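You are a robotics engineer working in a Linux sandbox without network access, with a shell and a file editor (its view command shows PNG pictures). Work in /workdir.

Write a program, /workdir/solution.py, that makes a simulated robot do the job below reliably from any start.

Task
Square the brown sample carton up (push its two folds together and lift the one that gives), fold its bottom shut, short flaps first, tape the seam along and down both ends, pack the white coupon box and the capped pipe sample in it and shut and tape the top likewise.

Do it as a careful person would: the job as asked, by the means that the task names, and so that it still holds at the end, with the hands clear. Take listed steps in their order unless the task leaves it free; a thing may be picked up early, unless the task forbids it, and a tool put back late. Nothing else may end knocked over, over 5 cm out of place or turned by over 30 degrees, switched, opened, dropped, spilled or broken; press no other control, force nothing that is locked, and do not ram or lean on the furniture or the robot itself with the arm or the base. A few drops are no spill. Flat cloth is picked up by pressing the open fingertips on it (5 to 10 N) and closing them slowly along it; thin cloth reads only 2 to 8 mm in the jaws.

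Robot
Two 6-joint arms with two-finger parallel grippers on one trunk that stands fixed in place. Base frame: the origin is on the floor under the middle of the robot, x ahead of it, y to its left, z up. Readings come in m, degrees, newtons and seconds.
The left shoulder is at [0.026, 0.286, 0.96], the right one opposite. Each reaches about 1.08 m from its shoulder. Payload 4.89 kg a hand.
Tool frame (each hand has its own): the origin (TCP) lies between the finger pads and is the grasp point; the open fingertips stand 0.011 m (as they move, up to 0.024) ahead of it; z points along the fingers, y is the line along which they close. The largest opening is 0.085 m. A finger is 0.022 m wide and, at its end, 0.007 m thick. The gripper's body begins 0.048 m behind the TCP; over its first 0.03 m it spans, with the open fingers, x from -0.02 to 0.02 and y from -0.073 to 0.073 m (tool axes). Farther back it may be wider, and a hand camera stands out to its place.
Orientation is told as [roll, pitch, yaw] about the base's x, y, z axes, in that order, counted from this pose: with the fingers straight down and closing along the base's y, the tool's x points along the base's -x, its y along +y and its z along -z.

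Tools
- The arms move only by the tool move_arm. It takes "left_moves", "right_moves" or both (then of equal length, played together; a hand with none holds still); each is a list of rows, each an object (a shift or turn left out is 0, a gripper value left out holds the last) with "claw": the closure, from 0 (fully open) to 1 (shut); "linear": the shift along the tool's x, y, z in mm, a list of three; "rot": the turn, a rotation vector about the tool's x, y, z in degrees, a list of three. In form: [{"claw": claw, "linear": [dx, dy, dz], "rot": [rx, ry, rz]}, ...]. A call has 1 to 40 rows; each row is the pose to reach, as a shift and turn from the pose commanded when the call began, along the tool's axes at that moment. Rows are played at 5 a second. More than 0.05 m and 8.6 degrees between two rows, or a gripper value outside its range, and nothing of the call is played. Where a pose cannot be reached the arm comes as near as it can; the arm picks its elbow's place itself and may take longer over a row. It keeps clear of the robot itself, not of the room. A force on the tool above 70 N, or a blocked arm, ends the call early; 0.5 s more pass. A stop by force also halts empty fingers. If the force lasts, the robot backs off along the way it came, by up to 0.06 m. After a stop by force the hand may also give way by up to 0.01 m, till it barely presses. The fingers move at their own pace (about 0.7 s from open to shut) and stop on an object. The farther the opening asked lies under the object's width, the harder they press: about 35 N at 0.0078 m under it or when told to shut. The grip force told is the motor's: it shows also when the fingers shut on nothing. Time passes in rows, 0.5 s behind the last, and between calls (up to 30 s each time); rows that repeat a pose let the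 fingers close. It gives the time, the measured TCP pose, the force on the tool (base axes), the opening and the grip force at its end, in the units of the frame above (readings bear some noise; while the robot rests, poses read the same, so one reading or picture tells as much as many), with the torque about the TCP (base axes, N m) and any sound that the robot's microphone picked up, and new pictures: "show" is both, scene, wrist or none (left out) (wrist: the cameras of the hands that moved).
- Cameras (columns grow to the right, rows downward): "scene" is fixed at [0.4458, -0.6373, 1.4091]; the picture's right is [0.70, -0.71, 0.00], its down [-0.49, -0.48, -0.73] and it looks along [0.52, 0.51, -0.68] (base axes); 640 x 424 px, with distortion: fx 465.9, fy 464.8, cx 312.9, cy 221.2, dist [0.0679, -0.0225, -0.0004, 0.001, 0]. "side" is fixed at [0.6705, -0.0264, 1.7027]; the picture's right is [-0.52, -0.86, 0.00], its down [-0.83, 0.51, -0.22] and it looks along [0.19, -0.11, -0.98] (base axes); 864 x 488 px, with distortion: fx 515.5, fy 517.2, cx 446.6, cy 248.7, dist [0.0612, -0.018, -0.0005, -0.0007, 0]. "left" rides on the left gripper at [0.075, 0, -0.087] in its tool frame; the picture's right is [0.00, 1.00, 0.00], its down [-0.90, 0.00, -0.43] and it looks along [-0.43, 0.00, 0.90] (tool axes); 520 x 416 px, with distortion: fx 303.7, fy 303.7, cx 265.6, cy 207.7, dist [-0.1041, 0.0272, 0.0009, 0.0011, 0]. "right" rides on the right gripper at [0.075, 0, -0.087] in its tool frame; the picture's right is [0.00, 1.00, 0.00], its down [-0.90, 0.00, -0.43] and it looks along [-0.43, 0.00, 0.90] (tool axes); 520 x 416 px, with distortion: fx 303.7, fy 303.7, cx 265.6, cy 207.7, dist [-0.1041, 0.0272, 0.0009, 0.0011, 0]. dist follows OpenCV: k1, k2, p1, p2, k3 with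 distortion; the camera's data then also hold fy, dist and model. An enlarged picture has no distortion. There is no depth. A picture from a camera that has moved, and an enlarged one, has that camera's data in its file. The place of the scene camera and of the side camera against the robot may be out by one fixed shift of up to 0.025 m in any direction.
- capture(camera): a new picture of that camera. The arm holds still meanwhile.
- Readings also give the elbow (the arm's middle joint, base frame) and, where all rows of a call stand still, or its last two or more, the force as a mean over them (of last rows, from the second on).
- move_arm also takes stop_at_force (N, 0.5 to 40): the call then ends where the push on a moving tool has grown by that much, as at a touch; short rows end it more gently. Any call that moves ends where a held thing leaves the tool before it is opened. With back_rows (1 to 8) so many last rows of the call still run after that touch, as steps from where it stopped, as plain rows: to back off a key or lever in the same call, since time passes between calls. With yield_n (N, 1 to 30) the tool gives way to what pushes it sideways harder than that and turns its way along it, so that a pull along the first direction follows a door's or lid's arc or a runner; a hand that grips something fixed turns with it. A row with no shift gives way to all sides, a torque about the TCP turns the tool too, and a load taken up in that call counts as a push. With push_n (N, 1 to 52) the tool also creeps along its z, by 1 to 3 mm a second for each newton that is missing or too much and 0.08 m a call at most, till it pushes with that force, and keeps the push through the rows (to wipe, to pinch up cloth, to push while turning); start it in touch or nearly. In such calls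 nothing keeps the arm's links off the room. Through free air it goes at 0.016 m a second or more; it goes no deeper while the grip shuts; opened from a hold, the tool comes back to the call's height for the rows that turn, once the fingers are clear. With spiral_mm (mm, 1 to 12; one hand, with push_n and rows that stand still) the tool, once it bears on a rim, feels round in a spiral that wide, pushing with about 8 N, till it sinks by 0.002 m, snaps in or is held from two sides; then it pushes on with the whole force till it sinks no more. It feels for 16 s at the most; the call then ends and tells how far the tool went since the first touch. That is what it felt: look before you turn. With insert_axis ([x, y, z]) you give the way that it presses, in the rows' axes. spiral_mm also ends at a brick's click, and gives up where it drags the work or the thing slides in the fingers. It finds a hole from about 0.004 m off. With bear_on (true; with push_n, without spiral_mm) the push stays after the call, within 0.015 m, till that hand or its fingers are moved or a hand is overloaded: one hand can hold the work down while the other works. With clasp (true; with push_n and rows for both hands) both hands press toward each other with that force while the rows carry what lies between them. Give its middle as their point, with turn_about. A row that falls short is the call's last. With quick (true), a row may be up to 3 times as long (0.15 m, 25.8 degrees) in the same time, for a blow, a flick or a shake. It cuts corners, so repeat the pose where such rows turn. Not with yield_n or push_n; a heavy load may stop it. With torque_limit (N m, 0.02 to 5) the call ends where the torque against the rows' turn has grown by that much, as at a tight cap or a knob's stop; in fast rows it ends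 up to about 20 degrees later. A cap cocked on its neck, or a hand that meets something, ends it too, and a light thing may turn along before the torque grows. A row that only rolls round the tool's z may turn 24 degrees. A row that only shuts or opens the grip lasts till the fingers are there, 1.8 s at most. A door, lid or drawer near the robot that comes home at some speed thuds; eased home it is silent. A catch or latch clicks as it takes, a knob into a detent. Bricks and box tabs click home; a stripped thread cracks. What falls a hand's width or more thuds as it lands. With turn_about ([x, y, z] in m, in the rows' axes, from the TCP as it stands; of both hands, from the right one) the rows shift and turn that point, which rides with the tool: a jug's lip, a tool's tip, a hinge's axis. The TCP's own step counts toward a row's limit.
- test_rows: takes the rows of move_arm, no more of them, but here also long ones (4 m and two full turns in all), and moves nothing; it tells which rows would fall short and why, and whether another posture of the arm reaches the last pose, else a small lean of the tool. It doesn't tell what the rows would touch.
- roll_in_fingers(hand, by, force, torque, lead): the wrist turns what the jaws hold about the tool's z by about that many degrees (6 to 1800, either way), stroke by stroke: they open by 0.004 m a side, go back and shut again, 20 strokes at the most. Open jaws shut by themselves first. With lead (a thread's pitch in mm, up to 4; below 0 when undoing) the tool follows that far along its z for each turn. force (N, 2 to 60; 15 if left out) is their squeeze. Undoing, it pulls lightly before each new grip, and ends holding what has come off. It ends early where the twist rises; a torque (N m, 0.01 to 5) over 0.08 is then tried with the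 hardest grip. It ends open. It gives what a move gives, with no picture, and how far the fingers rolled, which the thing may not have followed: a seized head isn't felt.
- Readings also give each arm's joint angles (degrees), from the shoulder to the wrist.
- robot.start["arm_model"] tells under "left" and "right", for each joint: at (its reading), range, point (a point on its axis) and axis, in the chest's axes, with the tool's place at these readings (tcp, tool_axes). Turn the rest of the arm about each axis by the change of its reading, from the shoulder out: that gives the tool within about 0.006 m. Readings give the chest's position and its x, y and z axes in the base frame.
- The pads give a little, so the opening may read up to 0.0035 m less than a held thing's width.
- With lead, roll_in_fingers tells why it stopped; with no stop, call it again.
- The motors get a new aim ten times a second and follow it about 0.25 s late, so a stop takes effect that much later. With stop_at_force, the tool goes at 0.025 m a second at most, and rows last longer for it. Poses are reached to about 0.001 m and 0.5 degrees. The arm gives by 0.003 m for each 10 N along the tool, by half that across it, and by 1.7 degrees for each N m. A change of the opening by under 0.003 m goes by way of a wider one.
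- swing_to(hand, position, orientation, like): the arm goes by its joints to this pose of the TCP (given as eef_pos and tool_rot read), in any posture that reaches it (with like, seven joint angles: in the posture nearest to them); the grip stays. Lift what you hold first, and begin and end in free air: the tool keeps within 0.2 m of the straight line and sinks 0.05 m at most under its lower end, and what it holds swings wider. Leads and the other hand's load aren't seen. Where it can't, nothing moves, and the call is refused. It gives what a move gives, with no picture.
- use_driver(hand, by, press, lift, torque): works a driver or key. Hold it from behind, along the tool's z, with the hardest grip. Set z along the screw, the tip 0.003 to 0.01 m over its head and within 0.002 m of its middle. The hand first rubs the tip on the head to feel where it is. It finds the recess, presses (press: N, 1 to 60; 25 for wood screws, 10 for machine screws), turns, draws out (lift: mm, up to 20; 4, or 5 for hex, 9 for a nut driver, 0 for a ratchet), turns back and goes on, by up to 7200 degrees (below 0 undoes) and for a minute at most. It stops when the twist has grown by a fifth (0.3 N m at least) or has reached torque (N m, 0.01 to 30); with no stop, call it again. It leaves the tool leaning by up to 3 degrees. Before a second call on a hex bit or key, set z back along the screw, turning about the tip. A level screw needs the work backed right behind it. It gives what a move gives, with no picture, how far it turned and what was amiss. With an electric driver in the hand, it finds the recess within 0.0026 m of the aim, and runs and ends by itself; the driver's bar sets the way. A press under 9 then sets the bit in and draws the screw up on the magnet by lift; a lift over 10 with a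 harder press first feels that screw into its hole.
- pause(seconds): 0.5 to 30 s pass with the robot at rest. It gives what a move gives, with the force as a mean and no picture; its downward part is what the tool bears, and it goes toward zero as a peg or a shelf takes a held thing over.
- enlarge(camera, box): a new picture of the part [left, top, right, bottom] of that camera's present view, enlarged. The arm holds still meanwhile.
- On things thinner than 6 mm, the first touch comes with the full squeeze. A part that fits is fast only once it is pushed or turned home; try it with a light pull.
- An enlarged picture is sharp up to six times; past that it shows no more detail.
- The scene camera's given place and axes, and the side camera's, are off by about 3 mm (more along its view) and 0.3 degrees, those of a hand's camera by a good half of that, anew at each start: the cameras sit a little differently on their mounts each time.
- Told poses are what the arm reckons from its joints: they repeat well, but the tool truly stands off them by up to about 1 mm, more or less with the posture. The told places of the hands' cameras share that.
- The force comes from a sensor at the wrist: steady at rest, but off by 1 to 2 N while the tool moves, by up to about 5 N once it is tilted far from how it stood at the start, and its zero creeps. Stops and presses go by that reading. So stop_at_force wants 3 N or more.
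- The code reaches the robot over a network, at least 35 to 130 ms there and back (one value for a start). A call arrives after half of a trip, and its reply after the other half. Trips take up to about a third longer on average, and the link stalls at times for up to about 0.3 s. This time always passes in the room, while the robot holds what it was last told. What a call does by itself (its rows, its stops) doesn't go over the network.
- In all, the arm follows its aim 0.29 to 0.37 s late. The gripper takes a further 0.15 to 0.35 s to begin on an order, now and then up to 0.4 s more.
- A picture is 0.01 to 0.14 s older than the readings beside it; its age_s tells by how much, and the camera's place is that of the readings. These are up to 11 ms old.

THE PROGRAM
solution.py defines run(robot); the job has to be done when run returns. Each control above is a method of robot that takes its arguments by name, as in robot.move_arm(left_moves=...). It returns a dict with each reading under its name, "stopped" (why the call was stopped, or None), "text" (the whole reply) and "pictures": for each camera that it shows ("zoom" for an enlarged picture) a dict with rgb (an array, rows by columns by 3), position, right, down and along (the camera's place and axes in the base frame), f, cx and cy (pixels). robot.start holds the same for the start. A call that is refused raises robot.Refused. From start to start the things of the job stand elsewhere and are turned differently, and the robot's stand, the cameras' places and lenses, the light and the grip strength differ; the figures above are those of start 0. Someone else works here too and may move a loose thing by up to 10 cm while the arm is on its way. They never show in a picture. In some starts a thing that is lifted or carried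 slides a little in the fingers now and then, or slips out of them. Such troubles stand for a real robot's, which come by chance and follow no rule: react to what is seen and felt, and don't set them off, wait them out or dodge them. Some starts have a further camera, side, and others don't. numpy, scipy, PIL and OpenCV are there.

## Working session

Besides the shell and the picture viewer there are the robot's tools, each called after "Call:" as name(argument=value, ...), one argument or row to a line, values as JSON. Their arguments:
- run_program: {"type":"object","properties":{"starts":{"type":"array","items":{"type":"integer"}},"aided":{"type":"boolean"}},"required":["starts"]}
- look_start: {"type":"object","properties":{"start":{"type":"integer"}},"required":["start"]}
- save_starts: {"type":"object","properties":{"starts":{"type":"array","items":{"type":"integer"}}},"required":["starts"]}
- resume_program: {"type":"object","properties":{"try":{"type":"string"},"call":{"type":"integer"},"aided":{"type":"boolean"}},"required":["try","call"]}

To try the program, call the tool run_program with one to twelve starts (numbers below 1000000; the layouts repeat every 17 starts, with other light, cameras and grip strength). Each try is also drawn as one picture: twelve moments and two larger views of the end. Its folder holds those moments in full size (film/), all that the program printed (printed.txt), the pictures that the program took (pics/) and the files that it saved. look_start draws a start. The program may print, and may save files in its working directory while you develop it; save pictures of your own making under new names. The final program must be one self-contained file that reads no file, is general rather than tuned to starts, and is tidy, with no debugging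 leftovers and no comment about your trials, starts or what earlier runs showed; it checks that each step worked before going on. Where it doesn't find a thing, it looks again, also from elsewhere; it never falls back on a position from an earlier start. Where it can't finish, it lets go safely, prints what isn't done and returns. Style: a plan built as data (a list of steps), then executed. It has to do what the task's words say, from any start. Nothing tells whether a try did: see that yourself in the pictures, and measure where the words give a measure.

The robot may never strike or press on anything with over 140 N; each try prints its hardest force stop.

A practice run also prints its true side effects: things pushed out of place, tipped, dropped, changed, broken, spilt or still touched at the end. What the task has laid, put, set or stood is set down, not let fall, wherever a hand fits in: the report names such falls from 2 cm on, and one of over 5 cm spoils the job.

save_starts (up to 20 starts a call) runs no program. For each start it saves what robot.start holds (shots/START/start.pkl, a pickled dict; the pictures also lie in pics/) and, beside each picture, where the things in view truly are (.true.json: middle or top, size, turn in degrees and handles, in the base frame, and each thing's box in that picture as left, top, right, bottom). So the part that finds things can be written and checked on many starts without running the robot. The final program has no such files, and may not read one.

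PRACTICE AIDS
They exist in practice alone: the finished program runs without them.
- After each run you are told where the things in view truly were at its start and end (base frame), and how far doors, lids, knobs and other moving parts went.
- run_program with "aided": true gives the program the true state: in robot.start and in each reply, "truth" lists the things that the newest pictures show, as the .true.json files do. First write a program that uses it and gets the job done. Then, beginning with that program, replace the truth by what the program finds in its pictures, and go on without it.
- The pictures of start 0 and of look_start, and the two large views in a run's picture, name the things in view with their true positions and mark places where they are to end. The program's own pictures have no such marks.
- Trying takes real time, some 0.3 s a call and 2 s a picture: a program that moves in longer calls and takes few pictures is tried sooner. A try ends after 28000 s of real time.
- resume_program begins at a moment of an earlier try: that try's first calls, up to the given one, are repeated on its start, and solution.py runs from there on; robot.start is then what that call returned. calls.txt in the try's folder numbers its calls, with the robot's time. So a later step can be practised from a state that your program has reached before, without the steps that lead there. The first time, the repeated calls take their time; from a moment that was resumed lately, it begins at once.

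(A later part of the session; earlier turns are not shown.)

```bash
cd /workdir && cat src/job.py
```

```text
# ---------------------------------------------------------------- the bench

WORK_X = 0.735
CLEAR_HEIGHT = TABLE + 0.3
SEARCH_POINTS = {LEFT: [(0.82, 0.15), (0.8, -0.02), (0.9, 0.35), (0.68, 0.3)],
                 RIGHT: [(0.78, -0.5), (0.7, -0.27), (0.95, -0.25), (0.95, -0.08), (0.8, -0.72)]}
# The open hand as balls: x, y, z in the tool's frame, and the radius.
HAND_BALLS = np.array([(0, 0.043, 0.005, 0.012), (0, -0.043, 0.005, 0.012), (0, 0.05, -0.055, 0.025),
                       (0, -0.05, -0.055, 0.025), (0.075, 0, -0.1, 0.03),
                       (0, 0, -0.11, 0.05), (0, 0, -0.17, 0.05), (0, 0, -0.24, 0.06)])


def for_both(function):
    return {hand: function(hand) for hand in HANDS}


def way_down(grip, height):
    """The poses that lead from high over the table to so far over a grip."""
    return [pose([-0.05, 0, height + 0.12]) @ grip, raised(grip, height)]


def gaps(points, others):
    """The distance from each of the points to the nearest of the others."""
    return cdist(points, others).min(axis=1)


def crowding(tools, obstacles, margin=0.0):
    """How far the hand, in the worst of these poses, comes within the margin of the obstacles."""
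    balls = np.vstack([apply(tool, HAND_BALLS[:, :3]) for tool in tools])
    return max(0, margin + (np.tile(HAND_BALLS[:, 3], len(tools)) - gaps(balls, obstacles)).max())


class Bench:
    """What is known of the things on the table, and the moves for looking at them."""

    def __init__(self, robot):
        self.arms = Arms(robot)
        self.eyes = Eyes(robot, self.arms)
        self.carton = Carton(LYING)
        self.carton_place = None
        self.outcomes = []
        self.lies = {}
        self.packed = {}
        self.gun_home = None
        self.gun_grasp = GUN.grasp
        self.as_gripped = None
        self.spot = np.array([WORK_X, -0.15, 0.0])
        self.taping_spot = np.array([WORK_X - 0.01, -0.05, 0.0])

    def lift_clear(self, hands):
        told = self.arms.told
        self.arms.move({h: raised(told[h], max(0, CLEAR_HEIGHT - told[h][2, 3])) for h in hands})

    def withdraw(self, hands=HANDS):
        """Lifts the hands clear and brings them, open, to where they overlook the work spot."""
        self.lift_clear(hands)
        self.arms.go({h: pose([self.spot[0] - 0.1, self.spot[1] + SIDE[h] * 0.2, TABLE + 0.42],
                              rot(X, -28 * SIDE[h]) @ pitched(5)) for h in hands}, claw=0.0, hold=2)
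        self.arms.resync(hands)

    def hides(self, point):
        """Whether the carton stands between the robot and a point of the table."""
        if self.carton_place is None or self.carton.corner != SQUARE:
            return False
        return point[0] > self.carton_place[0] + 0.1 and abs(point[1] - self.carton_place[1]) < 0.17

    def view_of(self, hand, point, slant=0):
        """Takes a picture of a point of the table from above, or from the hand's side if it is hidden."""
        self.lift_clear([hand])
        x, y, axes = min(point[0] - 0.13, 0.85), point[1], pitched(8)
        if self.hides(point):
            x, y, axes, slant = 0.865, y + 0.13 * SIDE[hand], rot(Y, -10) @ leaning(hand, 8), -SIDE[hand] * abs(slant)
        self.arms.move({hand: pose([x, y - 0.36 * sin(slant), CLEAR_HEIGHT + 0.02], rot(X, slant) @ axes)},
                       claw=0.0, hold=2)
        return self.eyes.views([hand])[0]

    def see_carton(self, *shapes):
        """Steps back and looks where the carton is and which of the shapes it has; returns that shape."""
        shapes = shapes or [self.carton]
        whole_table = ((0.82, -0.15, 0), (0.2, 0.35, 50))
        area = whole_table if self.carton_place is None else (self.carton_place, (0.11, 0.11, 25))
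        self.withdraw()
        found = self.eyes.find_carton(shapes, self.eyes.views(HANDS), *area)
        if found is None:
            views = [self.view_of(hand, (0.8, -0.15 + 0.2 * SIDE[hand])) for hand in (RIGHT, LEFT)]
            found = self.eyes.find_carton(shapes, views, *whole_table)
        if found is None:
            self.carton_place = None
            raise Failed("the carton is nowhere in sight")
        self.carton, self.carton_place = found
        return self.carton

    def see(self, thing, hand):
        """Looks for a thing near its last place; unless it shows clearly there, searches the table from above."""
        eyes, found = self.eyes, []
        if thing in self.lies:
            found.append(eyes.find_thing(thing, eyes.views([hand]), self.lies[thing].place, 0.11))
        for point in SEARCH_POINTS[hand]:
            if not any(lie and lie.score > SURE_SCORE for lie in found):
                found.append(eyes.find_thing(thing, [self.view_of(hand, point)], point, 0.3))
        if not any(found):
            raise Failed(f"the {thing.name} is nowhere in sight")
        self.lies[thing] = max(filter(None, found), key=lambda lie: lie.score)
        return self.lies[thing]

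    def close_in(self, thing, hand, choose_grip, opening):
        """Hovers over a thing until a look from there confirms its place, then lowers the open fingers around it."""
        for _ in range(5):
            before = self.lies[thing]
            grip = choose_grip(before)
            self.arms.go({hand: way_down(grip, 0.08)}, claw=claw_for(opening), hold=2)
            now = self.see(thing, hand)
            if now.rest == before.rest and gaps(now.outline(), before.outline()).max() < 0.008:
                grip = choose_grip(now)
                self.arms.go({hand: raised(grip, 0.07)}, claw=claw_for(opening))
                self.arms.go({hand: grip}, stop_at_force=8)
                return grip
        raise Failed(f"the {thing.name} does not stay in its place")

    def obstacles(self, but):
        """Points on the carton and on the loose things but one."""
        frame = raised(on_table(self.carton_place), self.carton.middle_height())
        a, b, _, d = apply(frame, self.carton.panels()).transpose(1, 0, 2)
        return np.vstack([a + s * (b - a) + t * (d - a) for s in np.linspace(0, 1, 15) for t in np.linspace(0, 1, 7)]
                         + [apply(lie.frame(), thing.hull) for thing, lie in self.lies.items() if thing is not but])


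def survey(bench):
    bench.see_carton()
    bench.gun_home = bench.see(GUN, RIGHT).place
    for sample in SAMPLES:
        bench.see(sample, LEFT)
    gun_edge = bench.lies[GUN].outline()[:, 1].max()
    bench.spot[1] = np.clip(-0.05, gun_edge + 0.3, gun_edge + 0.58)
    bench.taping_spot[1] = np.clip(-0.05, gun_edge + 0.2, gun_edge + 0.58)


def check_survey(bench):
    if bench.carton_place is None or any(thing not in bench.lies for thing in (GUN, *SAMPLES)):
        raise Failed("not all things were found")


def check_shape(bench):
    """Makes sure that the carton has the first of the shapes that the step can leave."""
    if bench.see_carton(*bench.outcomes) is not bench.outcomes[0]:
        raise Failed("the carton does not have the shape that it should")


# ---------------------------------------------------------------- the samples

def sample_grip(bench, lie):
    """The most upright grip that is in reach and keeps the hand off the other things."""
    x, y, yaw = lie.place
    if lie.is_round():
        yaws = [(turn, abs(turn) / 30) for turn in range(-110, 71, 20)]
    else:
        yaws = [(wrap(yaw + skew + 20, 180) - 20, 2 * abs(skew)) for skew in (0, -14, 14, -28, 28)]
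    obstacles = bench.obstacles(but=lie.thing)
    options = []
    for pitch, (turn, cost) in itertools.product((0, 15, 30, 45), yaws):
        depth = max(0.021, lie.size()[2] - 0.024) - 0.006 * sin(pitch)
        grip = fingertips_at([x, y, TABLE + lie.size()[2] - depth], rot(Z, turn) @ pitched(pitch), 0.4)
        options.append((pitch + cost + 4000 * crowding([grip], obstacles), grip))
    for _, grip in sorted(options, key=lambda option: option[0]):
        if bench.arms.reaches(LEFT, [raised(grip, 0.09), grip]):
            return grip
    raise Failed(f"the {lie.thing.name} is out of reach")


def pick(bench, sample):
    grip = bench.close_in(sample, LEFT, lambda lie: sample_grip(bench, lie), 0.078)
    bench.arms.grip([LEFT], sample, bench.lies[sample].size()[1])
    return grip


def put_aside(bench, sample, grip, height):
    """Carries the gripped sample to a free place beside the work spot."""
    arms, lie = bench.arms, bench.lies[sample]
    obstacles = bench.obstacles(but=sample)[:, :2]
    goals = [replace(lie, place=bench.spot + [dx, 0.245, 0]) for dx in (-0.05, 0.07, 0.01, -0.08, 0.12)]
    goal = max(goals, key=lambda option: min(gaps(option.outline(), obstacles).min(), 0.045))
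    yaw = np.degrees(np.arctan2(-grip[0, 1], grip[1, 1]))
    put = on_table(goal.place) @ inverse(on_table([*lie.place[:2], yaw])) @ grip
    arms.go({LEFT: [raised(grip, height), raised(put, height), raised(put, 0.02)]}, speed=0.12, hold=1)
    bench.lies[sample] = goal
    arms.move({LEFT: raised(put, -0.004)}, speed=0.015, stop_at_force=4)
    arms.set_claw([LEFT], claw_for(0.07))
    arms.go({LEFT: raised(put, 0.09)}, hold=2)
    bench.see(sample, LEFT)


def in_the_way(bench):
    """The samples that lie on the work spot, or too far off to be taken straight from above."""
    lies = sorted((bench.lies[sample] for sample in SAMPLES), key=lambda lie: -lie.place[1])
    return [lie.thing for lie in lies
            if lie.outline()[:, 1].min() < bench.spot[1] + 0.2 or apart(lie.place, bench.arms.feet[LEFT]) > 0.86]


def make_room(bench):
    for sample in in_the_way(bench):
        put_aside(bench, sample, pick(bench, sample), 0.055)


def check_room(bench):
    for sample in SAMPLES:
        bench.view_of(LEFT, bench.lies[sample].place)
        bench.see(sample, LEFT)
    if in_the_way(bench):
        raise Failed("a sample still lies in the way")


def over_carton(bench, height, tilt=0):
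    """The left hand over the middle of the open carton, tilted about its knuckles."""
    return on_table(bench.carton_place) @ pose(Z * (height + 0.074), rot(Y, tilt) @ leaning(LEFT, 0)) @ pose(0.074 * Z)


def pack(bench, sample):
    """Sets a sample down on the carton's floor, beside the middle, on the side that is still free."""
    arms = bench.arms
    bench.view_of(LEFT, bench.lies[sample].place)
    elbow_room = np.clip(bench.see(sample, LEFT).place[1] - bench.spot[1] - 0.215, -0.08, 0)
    bring_back(bench, bench.spot + elbow_room * Y, 0.025)
    grip = pick(bench, sample)
    if grip[2, 2] > -0.99:
        put_aside(bench, sample, grip, 0.2)
        grip = pick(bench, sample)
    far_side_taken = any(lie.place[0] > bench.carton_place[0] for lie in bench.packed.values())

    def inside(height, tilt):
        return over_carton(bench, grip[2, 3] - TABLE + 3 * CARD + height, tilt if far_side_taken else -tilt)

    arms.go({LEFT: [raised(grip, 0.2), inside(0.19, 0)]}, hold=1)
    arms.go({LEFT: [inside(0.05, 0), inside(0.04, 20)]}, spin=15, stop_at_force=12)
    if not arms.move({LEFT: inside(0.01, 20)}, stop_at_force=10):
        arms.move({LEFT: inside(-0.01, 20)}, speed=0.012, stop_at_force=4)
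    arms.set_claw([LEFT], claw_for(bench.lies[sample].size()[1] + 0.01))
    way_out = [inside(0.012, 17), inside(0.035, 14), inside(0.06, 0), inside(0.19, 0)]
    arms.go({LEFT: [T for T in way_out if T[2, 3] > arms.told[LEFT][2, 3]]}, speed=0.06)


def check_packed(bench, sample):
    bench.see_carton()
    bench.arms.go({LEFT: [over_carton(bench, z) for z in (0.3, 0.23)]}, hold=2)
    lie = bench.eyes.find_thing(sample, bench.eyes.views([LEFT]), bench.carton_place, 0.085, TABLE + 2 * CARD)
    bench.withdraw()
    if lie is None:
        raise Failed(f"the {sample.name} does not show in the carton")
    bench.packed[sample] = lie
    del bench.lies[sample]


# ---------------------------------------------------------------- squaring up and turning

def blank_place(bench):
    return bench.spot - [0, HALF_WIDTH, 0]


def slide_blank(bench):
    """Slides the flat carton to the work spot under the fingertips of both hands."""
    arms = bench.arms

    def finger(hand, frame, height):
        point = apply(frame, [0, 0.14 * SIDE[hand], 0.0105 - 0.002 * SIDE[hand] + height])
        return fingertips_at(point, rot(Z, -50 * SIDE[hand]) @ pitched(35), 1.0, 1)

    bench.see_carton()
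    start, goal = on_table(bench.carton_place), on_table(blank_place(bench))
    arms.go(for_both(lambda h: [finger(h, start, z) for z in (0.12, 0.05)]), claw=1.0, hold=1)
    arms.go(for_both(lambda h: finger(h, start, 0.012)), stop_at_force=10)
    arms.go(for_both(lambda h: finger(h, start, -0.004)), speed=0.03, hold=2)
    arms.go(for_both(lambda h: [finger(h, blend(start, goal, t), -0.004) for t in np.linspace(0, 1, 9)]),
            speed=0.08, hold=2)
    bench.carton_place = blank_place(bench)


def check_blank(bench):
    bench.see_carton()
    if apart(bench.carton_place, blank_place(bench)) > 0.025 or abs(bench.carton_place[2]) > 7:
        raise Failed("the flat carton is not on the work spot")


def push_folds(bench):
    """Pushes the two folds together and lifts the one that gives, until the carton is square."""
    arms = bench.arms
    frame = on_table(bench.carton_place) @ pose([0, HALF_WIDTH, 0])

    def finger(hand, corner, squeeze):
        if hand == LEFT:
            lean = np.interp(corner, [45, 80], [0, 28])
            height = 0.002 + 2 * FINGER_HALF_WIDTH * sin(lean)
            y = HALF_LENGTH + CARD * sin(corner) - squeeze
        else:
            lean, under_fold = 0, np.interp(corner, [10, 50], [0.0032, 0.011])
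            height = 2 * HALF_WIDTH * sin(corner) + CARD * (1 - cos(corner)) - under_fold
            y = -HALF_LENGTH - 2 * HALF_WIDTH * cos(corner) - CARD * sin(corner) + squeeze
        return frame @ fingertips_at([0, y, height], leaning(hand, lean), 0.4, -1)

    arms.go(for_both(lambda h: [raised(finger(h, FLAT, -0.01), z) for z in (0.15, 0.06)]), claw=0.4, hold=1)
    arms.go(for_both(lambda h: finger(h, FLAT, -0.01)), stop_at_force=8)
    arms.go(for_both(lambda h: finger(h, FLAT, 0.015)), speed=0.02, hold=2)
    arms.go(for_both(lambda h: finger(h, 10, 0.015)), speed=0.015, hold=2)
    arms.go(for_both(lambda h: finger(h, 15, 0.006)), speed=0.02, hold=2)
    for a, b in ((15, 45), (45, 70), (70, 92)):
        arms.go(for_both(lambda h: [finger(h, w, 0.005) for w in np.linspace(a, b, 7)]), speed=0.06, hold=2)
    arms.go(for_both(lambda h: [finger(h, w, 0.003) for w in np.linspace(92, 25, 14)]), speed=0.06, hold=2)
    arms.go(for_both(lambda h: finger(h, 25, -0.012)), speed=0.06)


def check_opened(bench):
    if bench.see_carton(*[replace(bench.carton, corner=w) for w in (FLAT, *range(24, 52, 3))]).corner == FLAT:
        raise Failed("the carton still lies flat")


def stand_up(bench):
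    """By its short bottom flaps, bends the carton past square so that it stays square, and stands it bottom up."""
    arms, lying = bench.arms, bench.carton
    square = replace(lying, corner=SQUARE)
    bench.outcomes = [square.turned(Y, 90), *[replace(lying, corner=w) for w in range(27, 112, 7)]]
< truncated lines 319-554 >
...inverse(grip) @ lie.frame()
    bench.lies[GUN] = replace(lie, place=np.array([*towed[:2, 3], np.degrees(np.arctan2(towed[1, 0], towed[0, 0]))]))
    arms.set_claw([RIGHT], claw_for(max(0.064, width + 0.03)))
    x, y, z = arms.told[RIGHT][:3, 2]
    arms.move({RIGHT: pose(-0.085 * unit([x, y, z * abs(z)])) @ arms.told[RIGHT]}, speed=0.05)
    if stop:
        raise Failed("towing the gun ended early: " + stop)
    bench.see_carton()


def rearing(place, borne):
    """The gun's frames from lying at a place to hanging nose down. The table bears its nose for a share of the way."""
    start = apply(on_table(place), GUN.grasp[:3, 3])
    end = np.array([WORK_X + 0.12, max(start[1] + 0.02, -0.47), 0])
    frames = []
    for t in np.linspace(0, 1, 19):
        attitude = rot(Z, place[2] - t * (90 + wrap(place[2]))) @ rot(Y, 90 * t)
        x, y, _ = start + t * (end - start) - attitude @ GUN.grasp[:3, 3]
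        clearance = np.interp(t, [borne, borne + 0.3], [0, 0.04])
        frames.append(raised(on_table((x, y, 0)) @ GUN.resting(attitude), clearance))
    return frames


def take_gun(bench):
    def grasp(lie):
        if not lies_ready(bench, lie):
            raise Failed("the tape gun does not lie ready")
        return lie.frame() @ GUN.grasp

    bench.close_in(GUN, RIGHT, grasp, 0.056)
    bench.gun_grasp = GUN.grasp
    bench.arms.grip([RIGHT], GUN, HANDLE_WIDTH)
    bench.as_gripped = bench.eyes.hand_on_gun()
    bench.arms.go({RIGHT: [frame @ GUN.grasp for frame in rearing(bench.lies[GUN].place, 0.7)]}, speed=0.12, hold=2)
    check_gun_grasp(bench)


def measure_gun_grasp(bench):
    """Notes how far the gun has slid and pivoted between the pads since it was gripped."""
    slip = bench.eyes.hand_on_gun(bench.as_gripped) - bench.as_gripped
    bench.gun_grasp = GUN.shifted_grasp(slip * [1, 0, 1, 1, 0])


def check_gun_grasp(bench):
    """Makes sure that the gun sits well enough in the fingers to tape with."""
    measure_gun_grasp(bench)
    slid = np.linalg.norm((bench.gun_grasp - GUN.grasp)[:3, 3])
    turned = np.linalg.norm(turn_between(bench.gun_grasp, GUN.grasp))
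    if slid > 0.018 or turned > 8 or abs(bench.arms.opening(RIGHT) - HANDLE_WIDTH) > 0.002:
        raise Failed("the tape gun has slipped in the fingers")


def take_gun_aside(bench):
    """Lifts the roller off whichever face of the carton it is on, and brings the gun beside the carton."""
    told = bench.arms.told[RIGHT]
    x, y = told[:2, 3] - bench.carton_place[:2]
    if y > Taping.ASIDE:
        way = [pose([0.02 * np.sign(x), shift, 0.02]) @ told for shift in (0, Taping.ASIDE - 0.03 - y)]
        bench.arms.move({RIGHT: way}, speed=0.06)


def lay_gun_down(bench):
    """Lowers the gun to its home, nose first, which levels it if it has sagged; tries flatter if the nose catches."""
    arms = bench.arms
    level = pose((bench.gun_grasp - GUN.grasp)[0, 3] * X) @ GUN.grasp
    bench.lies[GUN] = Lie(GUN, Gun.FLAT, bench.gun_home)
    for borne in (0.3, 0.15, 0):
        frames = rearing(bench.gun_home, borne)[::-1]
        way = [T @ blend(bench.gun_grasp, level, t) for T, t in zip(frames, np.linspace(0, 1, len(frames)) ** 4)]
        arms.go({RIGHT: way[0]}, speed=0.15, hold=1)
        arms.move({RIGHT: way}, stop_at_force=20, hold=1)
        if not arms.load(RIGHT) or arms.told[RIGHT][2, 3] < TABLE + 0.07:
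            break
    arms.set_claw([RIGHT], claw_for(0.056))
    bench.lift_clear([RIGHT])


def check_gun(bench):
    if not lies_ready(bench, bench.see(GUN, RIGHT)):
        raise Failed("the tape gun is not back in its place")
    bench.see_carton()


class Taping:
    """One strip of tape: up the far end wall, along the seam toward the robot, and down the near end wall.

    Places are those of the gun's roller, from the middle of the shut flaps; lean tips the handle toward the robot.
    """
    WALL = HALF_LENGTH + CARD + GUN.roller_radius
    ASIDE = -HALF_WIDTH - 0.06
    FLEX = 0.008
    UPRIGHT, TRAILING = 8, 55
    NOSE_DOWN = np.column_stack([-Z, X, -Y])

    def __init__(self, bench):
        self.bench, self.arms = bench, bench.arms
        self.top = raised(on_table(bench.carton_place), bench.carton.middle_height() + LONG_HINGE + CARD / 2)
        self.free = np.zeros(3)
        self.track = 0.0
        self.jaws = self.arms.opening(RIGHT)

    def gun(self, x, z, lean, y=0.0):
        roller = self.top @ pose([x, self.track + y, z], rot(Y, -lean) @ self.NOSE_DOWN)
        return roller @ pose(-GUN.roller - GUN.height * Z) @ self.bench.gun_grasp

    def on_face(self, point, normal, depth):
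        x, z, lean = point
        return self.gun(x - depth * normal[0], z - depth * normal[2], lean)

    def on_seam(self, height):
        return self.top @ fingertips_at([-0.05, 0, height], rot(Z, -45) @ pitched(40), 0.0, 1)

    def beside_seam(self, height):
        return self.top @ fingertips_at([0.02, 0.04, height], leaning(LEFT, 50), 0.0, 1)

    def pressing(self, normal):
        return (self.arms.force(RIGHT) - self.free) @ self.top[:3, :3] @ normal

    def jaws_give(self):
        """Whether the gun's lever begins to pry the fingers apart, so that they can press no harder."""
        return self.arms.opening(RIGHT) > self.jaws + 0.0002

    def bear_on(self, point, normal, depth, force, give):
        """Rolls to a point (x, z, lean) of a face and presses there with that force; returns the depth for it."""
        for _ in range(10):
            self.arms.go({RIGHT: self.on_face(point, normal, depth)}, speed=0.03, spin=15, hold=2)
            if self.jaws_give() and self.pressing(normal) > force / 2:
                return depth
            depth += np.clip((force - self.pressing(normal)) * give, -0.003, 0.003)
            if 0.8 * force < self.pressing(normal) < 2 * force:
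                return depth
        raise Failed("the roller does not bear on the carton")

    def roll(self, points, normal, depth, force, give):
        """Rolls over a face, again harder and to either side until enough tape is heard; returns the last depth."""
        arms, heard = self.arms, self.arms.sounds.count("rip")
        for harder, rips, then_aside in ((1, 3, 0), (1.35, 2, -0.01), (1.35, 2, 0.02), (1.35, 2, -0.01)):
            for point in points:
                depth = self.bear_on(point, normal, depth, force * harder, give)
            if arms.sounds.count("rip") >= heard + rips:
                return depth
            arms.go({RIGHT: self.on_face(points[-1], normal, depth - 0.012)}, speed=0.06)
            self.track += then_aside
            arms.go({RIGHT: [self.on_face(point, normal, depth - 0.012) for point in points[::-1]]}, speed=0.06)
        raise Failed("too little tape was heard coming off the roll")

    def hold_flaps_shut(self):
        self.arms.go({LEFT: self.on_seam(0.08)}, claw=0.0, hold=2)
        self.arms.press_down(LEFT, self.on_seam, 24)

    def up_the_far_wall(self):
        """Rolls up the far wall and round its edge; corrects the carton's place by where that wall is felt."""
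        arms, wall, lean, radius = self.arms, self.WALL, self.UPRIGHT, GUN.roller_radius
        arms.go({RIGHT: self.gun(wall + 0.015, -0.047, lean, self.ASIDE)}, speed=0.12, hold=1)
        check_gun_grasp(self.bench)
        arms.go({RIGHT: self.gun(wall + 0.015, -0.047, lean)}, stop_at_force=10, hold=4)
        self.free = arms.force(RIGHT)
        depth = self.roll([(wall, z, lean) for z in np.linspace(-0.047, -0.008, 4)], X, 0.002, 6.5, 0.0009)
        self.top = self.top @ pose((self.FLEX - depth) * X)
        arms.go({RIGHT: [self.gun(wall - radius + (radius - self.FLEX) * cos(a), 0.0105 * sin(a), lean)
                         for a in (0, 30, 60, 90)]}, speed=0.02)

    def along_the_seam(self):
        """Rolls to the near edge, and on until the roller is felt to leave it; returns that x."""
        arms, z = self.arms, GUN.roller_radius
        measure_gun_grasp(self.bench)
        depth = self.roll([(x, z, self.UPRIGHT) for x in np.linspace(0.104, 0.02, 6)], Z, 0.002, 7.0, 0.0003)
        arms.go({LEFT: [self.on_seam(0.04), pose(0.1 * Y) @ self.beside_seam(0.05)]}, speed=0.1)
        arms.go({RIGHT: self.gun(0.02, z - depth, self.UPRIGHT)})
        depth = self.roll(np.linspace((0, z, 15), (-0.097, z, self.TRAILING), 7), Z, depth, 7.0, 0.0004)
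        arms.go({LEFT: [self.beside_seam(0.04), self.beside_seam(0.008)]}, speed=0.1, hold=2)
        arms.press_down(LEFT, self.beside_seam, 22)
        hardest = 0
        for x in np.arange(-0.1, -0.128, -0.003):
            arms.go({RIGHT: self.gun(x, z - depth, self.TRAILING)}, speed=0.02, hold=2)
            hardest = max(hardest, self.pressing(Z))
            if self.pressing(Z) < hardest - 4:
                break
        return x

    def down_the_near_wall(self, edge):
        """Returns the x at which the roller presses on the wall."""
        wall, lean = edge - 0.011, self.TRAILING
        self.arms.go({RIGHT: [self.gun(wall + 0.003, 0.005, lean), self.gun(wall - 0.001, -0.002, lean)]},
                     speed=0.02, hold=4)
        self.free = self.arms.force(RIGHT)
        return wall + self.roll([(wall, z, lean) for z in np.linspace(-0.006, -0.041, 4)], -X, 0.002, 6.5, 0.0006)

    def cut(self, x):
        """Tips the gun until its blade bites through the tape."""
        for lean in range(47, 30, -2):
            self.arms.go({RIGHT: self.gun(x, np.interp(lean, [33, 45], [-0.032, -0.041]), lean)}, spin=15, hold=2)
            if tape_is_cut(self.bench):
                return
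        raise Failed("the blade did not cut the tape")

    def leave(self):
        x, z = -self.WALL - 0.035, -0.04
        self.arms.go({RIGHT: self.gun(x, z, 45)}, speed=0.05)
        self.arms.go({RIGHT: [self.gun(x, z, 45, self.ASIDE), self.gun(0.11, z, 8, self.ASIDE - 0.1)]})
        self.bench.withdraw([LEFT])
        measure_gun_grasp(self.bench)


def tape_is_cut(bench):
    """Whether the last sound that the tape made was that of the blade."""
    return [sound for sound in bench.arms.sounds if sound in ("rip", "snap")][-1:] == ["snap"]


def tape(bench, end):
    bench.outcomes = [bench.carton.folded(end, SHUT, angle) for angle in (SHUT, HALF_SHUT)]
    right_gun(bench, lies_ready)
    bring_back(bench, bench.taping_spot, 0.025)
    take_gun(bench)
    strip = Taping(bench)
    strip.hold_flaps_shut()
    strip.up_the_far_wall()
    edge = strip.along_the_seam()
    strip.cut(strip.down_the_near_wall(edge))
    strip.leave()
    lay_gun_down(bench)


# Where a hand looks at the tape from: x, y and z from the middle of the seam, then its yaw and pitch.
TAPE_LOOKOUTS = [(-0.15, 0.03, 0.09, 0, 15), (0.13, 0.05, 0.07, -150, -10),
                 (0.15, 0.09, 0.045, -135, -10), (-0.19, 0.08, 0.05, -20, 30)]


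def check_tape(bench, end):
    """Makes sure that the flaps stay shut and that cut tape shows along the seam and down both ends."""
    check_shape(bench)
    if not tape_is_cut(bench):
        raise Failed("the tape is not cut off")
    top = raised(on_table(bench.carton_place), bench.carton.middle_height() + LONG_HINGE)
    views = bench.eyes.views(HANDS)
    hand = LEFT if bench.carton_place[1] > 0 else RIGHT
    side, overlook = SIDE[hand], bench.arms.told[hand]
    for x, y, z, yaw, pitch in TAPE_LOOKOUTS:
        bench.arms.move({hand: top @ pose([x, y * side, z], rot(Z, yaw * side) @ pitched(pitch))}, hold=2)
        views += bench.eyes.views([hand])
        bench.arms.go({hand: overlook})
        if min(bench.eyes.taped_shares(bench.carton, bench.carton_place, end, views)) > 0.8:
            return
    raise Failed("the tape does not show all along the seam and down both ends")


# ---------------------------------------------------------------- the plan

ATTEMPTS = 12
Step = namedtuple("Step", "name do check")


def shutting(end):
    return [Step(f"fold the {end}'s short flaps", partial(fold_short_flaps, end=end), check_shape),
            Step(f"turn the {end} seam toward the robot", turn_lengthwise, check_shape),
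            Step(f"fold the {end}'s long flaps", partial(fold_long_flaps, end=end), check_shape),
            Step(f"tape the {end}", partial(tape, end=end), partial(check_tape, end=end)),
            Step(f"leave the tape gun in its place after the {end}", right_gun, check_gun)]


PLAN = [Step("find the things", survey, check_survey),
        Step("make room", make_room, check_room),
        Step("slide the flat carton between the hands", slide_blank, check_blank),
        Step("push the folds together", push_folds, check_opened),
        Step("set the carton square and stand it bottom up", stand_up, check_shape),
        *shutting(BOTTOM),
        Step("tip the carton on its end", tip_over, check_shape),
        Step("tip the carton upright", tip_over, check_shape),
        Step("turn the carton crosswise", turn_crosswise, check_shape),
        *[Step(f"pack the {sample.name}", partial(pack, sample=sample), partial(check_packed, sample=sample))
          for sample in SAMPLES],
        *shutting(TOP)]


def let_go(bench):
    """Sets down what the hands hold and takes them clear."""
    arms = bench.arms
    if arms.load(RIGHT) is GUN:
        take_gun_aside(bench)
    if arms.load(LEFT) in SAMPLES:
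        bench.lift_clear([LEFT])
        put = pose([*bench.lies[arms.load(LEFT)].place[:2], TABLE + 0.025], arms.told[LEFT][:3, :3])
        arms.move({LEFT: raised(put, 0.24)}, hold=1)
        arms.move({LEFT: put}, stop_at_force=5)
    to_open = [hand for hand in HANDS if arms.load(hand) is not GUN and arms.opening(hand) < 0.06]
    if to_open:
        arms.set_claw(to_open, claw_for(0.06))
    if not arms.load(RIGHT) and all(arms.told[hand][2, 3] < CLEAR_HEIGHT for hand in HANDS):
        arms.move(for_both(lambda h: pose(SIDE[h] * 0.02 * Y) @ arms.told[h]), stop_at_force=15)
    bench.lift_clear(HANDS)
    bench.withdraw([LEFT])
    if arms.load(RIGHT) is GUN:
        lay_gun_down(bench)
    bench.withdraw([RIGHT])


def succeeds(action, bench, name):
    try:
        action(bench)
    except (Failed, bench.arms.robot.Refused) as problem:
        print(f"Trouble at '{name}': {problem}")
        return False
    return True


def carry_out(step, bench):
    """Repeats a step until its check passes or the carton is lost; tells whether it has passed."""
    for _ in range(ATTEMPTS):
        if not succeeds(step.do, bench, step.name) and not any(succeeds(let_go, bench, "let go") for _ in range(3)):
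            return False
        if succeeds(step.check, bench, step.name):
            return True
        if bench.carton_place is None:
            break
    return False


def run(robot):
    bench = Bench(robot)
    for k, step in enumerate(PLAN):
        if not carry_out(step, bench):
            succeeds(let_go, bench, "let go")
            print("Not done: " + "; ".join(left.name for left in PLAN[k:]) + ".")
            return
    print("The carton is packed, shut and taped.")
```

```bash
cd /workdir && sed -n 315,560p src/job.py
```

```text
    """By its short bottom flaps, bends the carton past square so that it stays square, and stands it bottom up."""
    arms, lying = bench.arms, bench.carton
    square = replace(lying, corner=SQUARE)
    bench.outcomes = [square.turned(Y, 90), *[replace(lying, corner=w) for w in range(27, 112, 7)]]
    frame = on_table(bench.carton_place) @ pose([0, HALF_WIDTH * cos(lying.corner), 0])

    def on_flap(hand, corner, twist=0):
        middle = np.array([-0.1, SIDE[hand] * HALF_LENGTH - HALF_WIDTH * cos(corner), CARD + HALF_WIDTH * sin(corner)])
        wall = rot(X, 90 - corner - twist)
        return frame @ pose(middle + wall @ [0, SIDE[hand] * CARD / 2, SIDE[hand] * 0.004], wall @ pitched(62))

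    def bend(corners, twist=0):
        arms.go(for_both(lambda h: [raised(on_flap(h, w, twist), 0.005) for w in corners]), spin=25, hold=3)

    back = pose([0, 0, -0.062])
    arms.go(for_both(lambda h: [raised(on_flap(h, lying.corner) @ back, z) for z in (0.12, 0)]), claw=0.68, hold=1)
    arms.go(for_both(lambda h: on_flap(h, lying.corner)), stop_at_force=8)
    arms.grip(HANDS, lying, CARD)
    bend(np.linspace(lying.corner, 135, 16))
    bend([135], twist=2)
    bend(np.linspace(135, SQUARE, 8))
    grips = for_both(lambda h: inverse(raised(frame, square.middle_height())) @ on_flap(h, SQUARE))
    roll_over(bench, square, grips, bench.spot - 0.03 * X)
    arms.set_claw(HANDS, 0.55)


def roll_over(bench, carton, grips, place):
    """Tips the held carton away from the robot by a quarter turn, just clear of the table."""
    def hand_at(hand, angle, clearance):
        height = carton.turned(Y, angle).middle_height() + clearance
        return on_table(place) @ pose(Z * height, rot(Y, angle)) @ grips[hand]

    bench.arms.go(for_both(lambda h: [hand_at(h, a, 0.008) for a in range(0, 91, 5)]), speed=0.1, spin=25, hold=2)
    bench.arms.go(for_both(lambda h: hand_at(h, 90, 0.001)), speed=0.02, hold=2)
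    bench.carton_place = place.copy()


def clasp(bench, pitch):
    """Clasps the carton between the hands; returns their poses about its middle."""
    arms, carton = bench.arms, bench.carton
    middle = raised(on_table(bench.carton_place), carton.middle_height())
    half_width = abs(carton.attitude[1]) @ [HALF_LENGTH, HALF_WIDTH, 0] + CARD

    def at_wall(hand, clearance):
        point = SIDE[hand] * (half_width + clearance) * Y + 0.01 * carton.attitude[:, 2]
        return fingertips_at(point, rot(Y, -pitch) @ leaning(hand, 42), 0.35, -1)

    arms.go(for_both(lambda h: raised(middle @ at_wall(h, 0.03), 0.15)), claw=0.35, hold=1)
    arms.go(for_both(lambda h: middle @ at_wall(h, 0.03)), stop_at_force=12)
    arms.go(for_both(lambda h: middle @ at_wall(h, -0.005)), speed=0.03, hold=2)
    return for_both(lambda h: at_wall(h, -0.005))


def unclasp(bench):
    bench.arms.go(for_both(lambda h: pose(SIDE[h] * 0.035 * Y) @ bench.arms.told[h]), speed=0.04)


def tip_over(bench):
    bench.outcomes = [bench.carton.turned(Y, 90), bench.carton]
    roll_over(bench, bench.carton, clasp(bench, 60), bench.spot)
    unclasp(bench)


def bring_back(bench, place, slack):
    """Carries the carton to its place if it has been shoved farther than that from it."""
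    if apart(bench.carton_place, place) > slack or abs(bench.carton_place[2]) > 12:
        start, goal = (raised(on_table(p), bench.carton.middle_height()) for p in (bench.carton_place, place))
        way = [*(raised(blend(start, goal, t), 0.006) for t in np.linspace(0, 1, 7)), goal]
        grips = clasp(bench, 30)
        bench.arms.go(for_both(lambda h: [frame @ grips[h] for frame in way]), speed=0.06, spin=20, hold=2)
        bench.carton_place = place.copy()
        unclasp(bench)
        bench.see_carton()


def swing(bench, degrees, place):
    """Turns the standing carton on the table by one of its upright long flaps."""
    arms, carton = bench.arms, bench.carton
    bench.outcomes = [carton.turned(Z, degrees), carton]
    grip = pose(axes=rot(Z, 0 if degrees > 0 else 90)) @ pose(
        [0, HALF_WIDTH + CARD / 2, carton.middle_height() + LONG_HINGE + 0.058], FINGERS_DOWN)
    start, goal = on_table(bench.carton_place), on_table(place + [0, 0, degrees])
    arms.go({LEFT: raised(start @ grip, 0.06)}, claw=0.5, hold=1)
    arms.go({LEFT: start @ grip}, stop_at_force=6)
    arms.grip([LEFT], carton, CARD)
    arms.go({LEFT: [blend(start, goal, t) @ grip for t in np.linspace(0, 1, 13)]}, spin=30, hold=2)
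    arms.set_claw([LEFT], 0.5)
    bench.carton_place = place.copy()


def turn_crosswise(bench):
    swing(bench, 90, bench.spot)


def turn_lengthwise(bench):
    swing(bench, -90, bench.taping_spot)


# ---------------------------------------------------------------- the flaps

def reach_for_flaps(bench, offset, hinge, lean, claw):
    """Lowers each hand outside the flap on its side; returns the move that bends both flaps through some angles."""
    frame = raised(on_table(bench.carton_place), bench.carton.middle_height() + hinge)

    def pusher(hand, angle):
        side, axes = SIDE[hand], leaning(hand, lean(angle))
        flap = rot(X, side * angle)
        out = side * flap[:, 1]
        standoff = CARD / 2 + FINGER_HALF_WIDTH * abs(out @ axes[:, 0])
        return frame @ fingertips_at(side * (offset + CARD / 2) * Y + 0.055 * flap[:, 2] + standoff * out, axes, claw)

    def sweep(start, end, **options):
        bench.arms.go(for_both(lambda h: [pusher(h, a) for a in np.linspace(start, end, 13)]), speed=0.08, **options)

    bench.arms.go(for_both(lambda h: raised(pusher(h, -25), 0.06)), claw=claw, hold=1)
    bench.arms.go(for_both(lambda h: pusher(h, -25)), stop_at_force=12)
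    return sweep


def fold_short_flaps(bench, end):
    """Bends the short flaps in almost to the walls, from where they spring back to level."""
    bench.outcomes = [bench.carton.folded(end, angle, OPEN) for angle in (SHUT, HALF_SHUT, OPEN)]
    bring_back(bench, bench.spot, 0.055)
    sweep = reach_for_flaps(bench, HALF_LENGTH, SHORT_HINGE, lambda angle: np.interp(angle, [0, 150], [25, 4]), 1.0)
    sweep(-25, 90, hold=2)
    sweep(90, 170, hold=3)
    sweep(170, 60)


def fold_long_flaps(bench, end):
    """Presses the long flaps shut; they spring back to half shut."""
    bench.outcomes = [bench.carton.folded(end, SHUT, angle) for angle in (HALF_SHUT, OPEN)]
    bring_back(bench, bench.taping_spot, 0.025)
    sweep = reach_for_flaps(bench, HALF_WIDTH, LONG_HINGE, lambda angle: 35, 0.3)
    sweep(-25, 60, stop_at_force=20, hold=2)
    sweep(60, 97, hold=3)
    sweep(97, 25)


# ---------------------------------------------------------------- the tape gun

HANDLE_WIDTH, ROLL_WIDTH = 2 * GUN.handle_half_size[1], 0.054
# For each rest of a fallen gun: the heading at which it is tipped, and the attitude from which it settles in the next.
TIPPING = {Gun.FACE_DOWN: (-25, rot(Y, -16) @ rot(X, -103)),
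           Gun.ON_ROLLER: (60, rot(Y, 1) @ rot(X, 33)),
           **{rest: (-25, rot(X, 60) @ GUN.rests[rest][:3, :3]) for rest in Gun.ON_ROLL}}


def inspect_gun(bench):
    """Looks from straight above how the gun lies; from three sides unless it plainly lies flat."""
    for _ in range(3):
        middle = apply(bench.lies[GUN].frame(), GUN.middle)
        bench.view_of(RIGHT, middle)
        lie = bench.see(GUN, RIGHT)
        if lie.rest != Gun.FLAT or lie.score < SURE_SCORE:
            views = [bench.view_of(RIGHT, apply(lie.frame(), GUN.middle), slant) for slant in (-20, 30, 0)]
            lie = bench.eyes.find_thing(GUN, views, lie.place, 0.09)
            if lie:
                bench.lies[GUN] = lie
                return lie
        elif apart(apply(lie.frame(), GUN.middle), middle) < 0.06:
            return lie
    raise Failed("it does not show how the tape gun lies")


def lies_ready(bench, lie):
    return (lie.rest == Gun.FLAT and abs(wrap(lie.place[2])) < 50 and apart(lie.place, bench.gun_home) < 0.17
            and lie.place[1] < max(bench.gun_home[1] + 0.05, bench.taping_spot[1] - 0.25))


def lies_at_home(bench, lie):
    home = Lie(GUN, Gun.FLAT, bench.gun_home)
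    return lie.rest == Gun.FLAT and np.linalg.norm(lie.outline() - home.outline(), axis=1).max() < 0.04


def right_gun(bench, lies_well=lies_at_home):
    for _ in range(7):
        if lies_well(bench, inspect_gun(bench)):
            return
        tow_gun(bench, bench.lies[GUN])
    raise Failed("the tape gun does not come to lie flat in its place")


def tow_way(bench, lie, most_turn):
    """The gun's frames as it slides to where it has room and turns there; then it tips, or if flat goes home."""
    rest, yaw = GUN.rests[lie.rest], lie.place[2]
    heading, tipped = TIPPING.get(lie.rest, (bench.gun_home[2], None))
    x, y = WORK_X + 0.045, min(bench.gun_home[1] + 0.06, bench.carton_place[1] - 0.32)

    def frame(attitude, x=x):
        return on_table(([x, y, 0] - attitude @ GUN.middle) * [1, 1, 0]) @ GUN.resting(attitude)

    turn = wrap(heading - yaw)
    way = [frame(lie.frame()[:3, :3], apply(lie.frame(), GUN.middle)[0])]
    way += [frame(rot(Z, yaw + a) @ rest[:3, :3]) for a in np.linspace(0, np.clip(turn, -most_turn, most_turn), 9)]
    if abs(turn) <= most_turn and lie.rest == Gun.FLAT:
        way += [on_table(bench.gun_home)]
    elif abs(turn) <= most_turn:
        way += [frame(rot(Z, heading) @ blend(rest, pose(axes=tipped), t)[:3, :3]) for t in np.linspace(0.1, 1, 10)]
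    return [raised(T, 0.002) for T in way]


def tow_holds(lie):
    """The points at which the gun can be gripped from above, its width there, and how far it may be turned so."""
    handle = apply(lie.frame(), GUN.handle + 0.025 * X)
    handle[2] = max(handle[2] + 0.004, TABLE + 0.03)
    holds = [(handle, 2 * abs(GUN.rests[lie.rest][1, :3]) @ GUN.handle_half_size, turn) for turn in (120, 60, 0)]
    if lie.rest not in (Gun.FLAT, Gun.FACE_DOWN):
        holds.append((apply(lie.frame(), GUN.roll + ROLL_WIDTH / 2 * Z) + 0.035 * Z, ROLL_WIDTH, 0))
    return holds


def plan_tow(bench, lie):
    """The grip, its width and the hand's poses after it that are in easy reach and keep clearest of all things."""
    others, gun = bench.obstacles(but=GUN), apply(lie.frame(), GUN.hull)
    leans = (np.eye(3), rot(Y, -15), rot(X, 20), rot(Y, -30))
    options = []
    for point, width, most_turn in tow_holds(lie):
        shifts = [frame @ inverse(lie.frame()) for frame in tow_way(bench, lie, most_turn)]
        stretch = max(0, apart(point, bench.arms.feet[RIGHT]) - 0.97)
        for lean, pitch, flip in itertools.product(leans, (15, 0, -20), (0, 180)):
            grip = pose(point, lean @ rot(Z, lie.place[2]) @ pitched(pitch) @ rot(Z, flip))
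            poses = [shift @ grip for shift in shifts]
            crowded = crowding([raised(grip, 0.05), grip, *poses], others, 0.012) + crowding([grip], gun)
            options.append((len(options) + 4000 * crowded + 1500 * stretch, grip, width, poses))
    for _, grip, width, poses in sorted(options, key=lambda option: option[0]):
        if bench.arms.reaches(RIGHT, [*way_down(grip, 0.12), grip, *poses]):
            return grip, width, poses
    raise Failed("the fallen tape gun is out of reach")


def tow_gun(bench, lie):
    """Slides the gun homeward and turns it; if it has fallen over, tips it one rest nearer to flat."""
    arms = bench.arms
    grip, width, poses = plan_tow(bench, lie)
    arms.go({RIGHT: way_down(grip, 0.12)}, claw=claw_for(max(0.07, width + 0.03)), hold=1)
    arms.go({RIGHT: grip}, stop_at_force=10)
    arms.grip([RIGHT], GUN, width)
    stop = arms.move({RIGHT: poses}, spin=15, stop_at_force=15, hold=1)
    towed = arms.told[RIGHT] @ inverse(grip) @ lie.frame()
    bench.lies[GUN] = replace(lie, place=np.array([*towed[:2, 3], np.degrees(np.arctan2(towed[1, 0], towed[0, 0]))]))
    arms.set_claw([RIGHT], claw_for(max(0.064, width + 0.03)))
    x, y, z = arms.told[RIGHT][:3, 2]
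    arms.move({RIGHT: pose(-0.085 * unit([x, y, z * abs(z)])) @ arms.told[RIGHT]}, speed=0.05)
    if stop:
        raise Failed("towing the gun ended early: " + stop)
```

```bash
cd /workdir && cat src/core.py && ls runs/063_start33 && grep -n -i "trouble\|opening" runs/063_start33/printed.txt | head -30
```

```text
"""Squares up a flat carton, shuts and tapes its bottom, packs two samples, shuts and tapes its top."""
from collections import namedtuple
from dataclasses import dataclass, replace
from functools import partial
import itertools
import re

import cv2
import numpy as np
from scipy.optimize import least_squares
from scipy.spatial.distance import cdist
from scipy.spatial.transform import Rotation

LEFT, RIGHT = "left", "right"
HANDS = (LEFT, RIGHT)
SIDE = {LEFT: 1, RIGHT: -1}
X, Y, Z = np.eye(3)
FINGERS_DOWN = np.diag([-1.0, 1.0, -1.0])
FINGER_HALF_WIDTH = 0.011
JAW_SPAN = 0.085
TABLE = 0.74


class Failed(Exception):
    """A step did not work."""


# ---------------------------------------------------------------- poses

def unit(v):
    v = np.asarray(v, float)
    return v / np.linalg.norm(v)


def sin(degrees):
    return np.sin(np.radians(degrees))


def cos(degrees):
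    return np.cos(np.radians(degrees))


def wrap(degrees, period=360.0):
    return (degrees + period / 2) % period - period / 2


def rot(axis, degrees):
    return Rotation.from_rotvec(unit(axis) * np.radians(degrees)).as_matrix()


def pose(position=(0, 0, 0), axes=np.eye(3)):
    T = np.eye(4)
    T[:3, :3], T[:3, 3] = axes, position
    return T


def on_table(place):
    """The frame on the table top of a place given as (x, y, yaw)."""
    return pose((place[0], place[1], TABLE), rot(Z, place[2]))


def inverse(T):
    return pose(-T[:3, :3].T @ T[:3, 3], T[:3, :3].T)


def apply(T, points):
    return np.asarray(points, float) @ T[:3, :3].T + T[:3, 3]


def raised(T, height):
    return pose(Z * height) @ T


def turn_between(A, B):
    return np.degrees(Rotation.from_matrix(A[:3, :3].T @ B[:3, :3]).as_rotvec())


def blend(A, B, t):
    turn = Rotation.from_rotvec(np.radians(turn_between(A, B)) * t).as_matrix()
    return pose(A[:3, 3] + t * (B[:3, 3] - A[:3, 3]), A[:3, :3] @ turn)


def apart(a, b):
    """The distance between two places on the table."""
    return float(np.hypot(a[0] - b[0], a[1] - b[1]))


def pitched(degrees):
    """Tool axes with the fingers tipped forward from straight down."""
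    return rot(Y, -degrees) @ FINGERS_DOWN


def leaning(hand, degrees):
    """Tool axes with the wrist and its camera leaning out to the hand's own side."""
    return rot(Z, -90 * SIDE[hand]) @ pitched(degrees)


def claw_for(opening):
    return 1 - opening / JAW_SPAN


def fingertip_reach(claw):
    return np.interp(claw, [0, 0.2, 0.4, 0.7, 1], [0.011, 0.0165, 0.0205, 0.0235, 0.024])


def fingertips_at(point, axes, claw, edge=0):
    """The tool pose that brings the fingertips' middle, or an edge (1: on the camera's side), to a point."""
    return pose(np.asarray(point, float) - axes @ [edge * FINGER_HALF_WIDTH, 0, fingertip_reach(claw)], axes)


# ---------------------------------------------------------------- arms

class Arms:
    """Moves the hands through poses given in the base frame."""

    def __init__(self, robot):
        self.robot = robot
        self.reading = robot.start
        self.feet = {hand: robot.start["arm_model"][hand]["point"][0] for hand in HANDS}
        self.told = {}
        self.holding = {}
        self.sounds = []
        self.resync(HANDS)

    def measured(self, hand):
        turn = Rotation.from_euler("xyz", self.reading[hand + "_tool_rot"], degrees=True)
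        return pose(self.reading[hand + "_eef_pos"], turn.as_matrix() @ FINGERS_DOWN)

    def force(self, hand):
        return np.array(self.reading[hand + "_wrist_force"], float)

    def opening(self, hand):
        return self.reading[hand + "_opening"]

    def resync(self, hands):
        self.told.update({hand: self.measured(hand) for hand in hands})

    def move(self, ways, speed=0.2, spin=40.0, claw=None, hold=0, **options):
        """Takes each hand through its pose or list of poses; returns why they stopped short, if they did."""
        rows = self._rows(ways, speed, spin)
        rows += [rows[-1]] * hold
        while rows:
            part = list(itertools.takewhile(self._within_half_turn, rows[:40]))
            moves = {hand + "_moves": [self._step(hand, row[hand], claw) for row in part] for hand in ways}
            self.reading = self.robot.move_arm(**moves, **options)
            self.told.update(part[-1])
            text, stop = self.reading["text"], self.reading["stopped"]
            self.sounds += re.findall(r"\w+", " ".join(re.findall(r"heard: (.*)", text)))
            if stop:
                self.resync(HANDS)
                if "left the tool" not in stop or any(hand in self.holding for hand in ways):
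                    return stop
                left_at = re.search(r"row (\d+)", text)
                rest = rows[int(left_at[1]) - 1 if left_at else 0:] or rows[-1:]
                rows = self._rows({hand: [row[hand] for row in rest] for hand in ways}, speed, spin)
                continue
            short = [hand for hand in ways if hand + " hand out of reach" in text]
            if short:
                self.resync(short)
                return "the pose is out of reach"
            rows = rows[len(part):]
        return None

    def go(self, ways, **options):
        stop = self.move(ways, **options)
        if stop:
            raise Failed("a move ended early: " + stop)

    def set_claw(self, hands, claw):
        self.holding = {hand: thing for hand, thing in self.holding.items() if hand not in hands}
        self.move({hand: self.told[hand] for hand in hands}, claw=claw, hold=3)

    def grip(self, hands, thing, width):
        """Shuts the fingers on a thing of that width."""
        self.set_claw(hands, 1.0)
        self.holding.update(dict.fromkeys(hands, thing))
        self.check_grip(hands, width)

    def check_grip(self, hands, width):
        for hand in hands:
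            if not max(0.0015, width - 0.005) < self.opening(hand) < width + 0.005:
                raise Failed(f"the {hand} fingers stand {self.opening(hand):.4f} m apart, not {width:.4f} m")

    def load(self, hand):
        """What a hand has gripped and not lost."""
        return self.holding.get(hand) if self.opening(hand) > 0.0015 else None

    def press_down(self, hand, at_height, force):
        """Lowers the fingers, from just over a surface, until they bear on it with that force."""
        free, height = self.force(hand)[2], -0.007
        for _ in range(5):
            self.go({hand: at_height(height)}, speed=0.04, hold=2)
            missing = force - (self.force(hand)[2] - free)
            if abs(missing) < 3:
                return
            height -= np.clip(missing * 0.0006, -0.006, 0.006)
        raise Failed(f"the {hand} fingers find nothing firm to press on")

    def reaches(self, hand, poses):
        """Whether the hand can follow the poses without winding its wrist past half a turn."""
        steps = [self._step(hand, T, None) for T in poses]
        if any(np.linalg.norm(np.subtract(a["rot"], b["rot"])) > 180 for a, b in zip(steps, steps[1:])):
            return False
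        try:
            return "fall short" not in self.robot.test_rows(**{hand + "_moves": steps})["text"]
        except self.robot.Refused:
            return False

    def _rows(self, ways, speed, spin):
        ways = {hand: [self.told[hand], *np.reshape(way, (-1, 4, 4))] for hand, way in ways.items()}
        rows = []
        for k in range(max(map(len, ways.values())) - 1):
            legs = {hand: (way[min(k, len(way) - 1)], way[min(k + 1, len(way) - 1)]) for hand, way in ways.items()}
            seconds = max(max(np.linalg.norm(B[:3, 3] - A[:3, 3]) / speed, np.linalg.norm(turn_between(A, B)) / spin)
                          for A, B in legs.values())
            count = max(1, int(np.ceil(5 * seconds - 1e-6)))
            rows += [{hand: blend(A, B, (i + 1) / count) for hand, (A, B) in legs.items()} for i in range(count)]
        return rows

    def _within_half_turn(self, row):
        return all(np.linalg.norm(turn_between(self.told[hand], T)) < 165 for hand, T in row.items())

    def _step(self, hand, T, claw):
        step = {"linear": ((inverse(self.told[hand]) @ T)[:3, 3] * 1000).tolist(),
                "rot": turn_between(self.told[hand], T).tolist()}
        if claw is not None:
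            step["claw"] = float(claw)
        return step


calls.txt
film
film.png
log.txt
look001.pkl
look002.pkl
look003.pkl
look004.pkl
look005.pkl
look006.pkl
look007.pkl
look008.pkl
look009.pkl
look010.pkl
look011.pkl
look012.pkl
look013.pkl
look014.pkl
look015.pkl
look016.pkl
look017.pkl
look018.pkl
look019.pkl
look020.pkl
look021.pkl
look022.pkl
look023.pkl
look024.pkl
look025.pkl
look026.pkl
look027.pkl
look028.pkl
look029.pkl
look030.pkl
look031.pkl
look032.pkl
look033.pkl
look034.pkl
look035.pkl
look036.pkl
look037.pkl
look038.pkl
pics
printed.txt
solution.py
1:("Trouble at 'right': the right fingers stand 0.0615 m apart, not 0.0540 m",)
2:("Trouble at 'let go': a move ended early: the pose is out of reach",)
3:("Trouble at 'right': the right fingers stand 0.0389 m apart, not 0.0220 m",)
```

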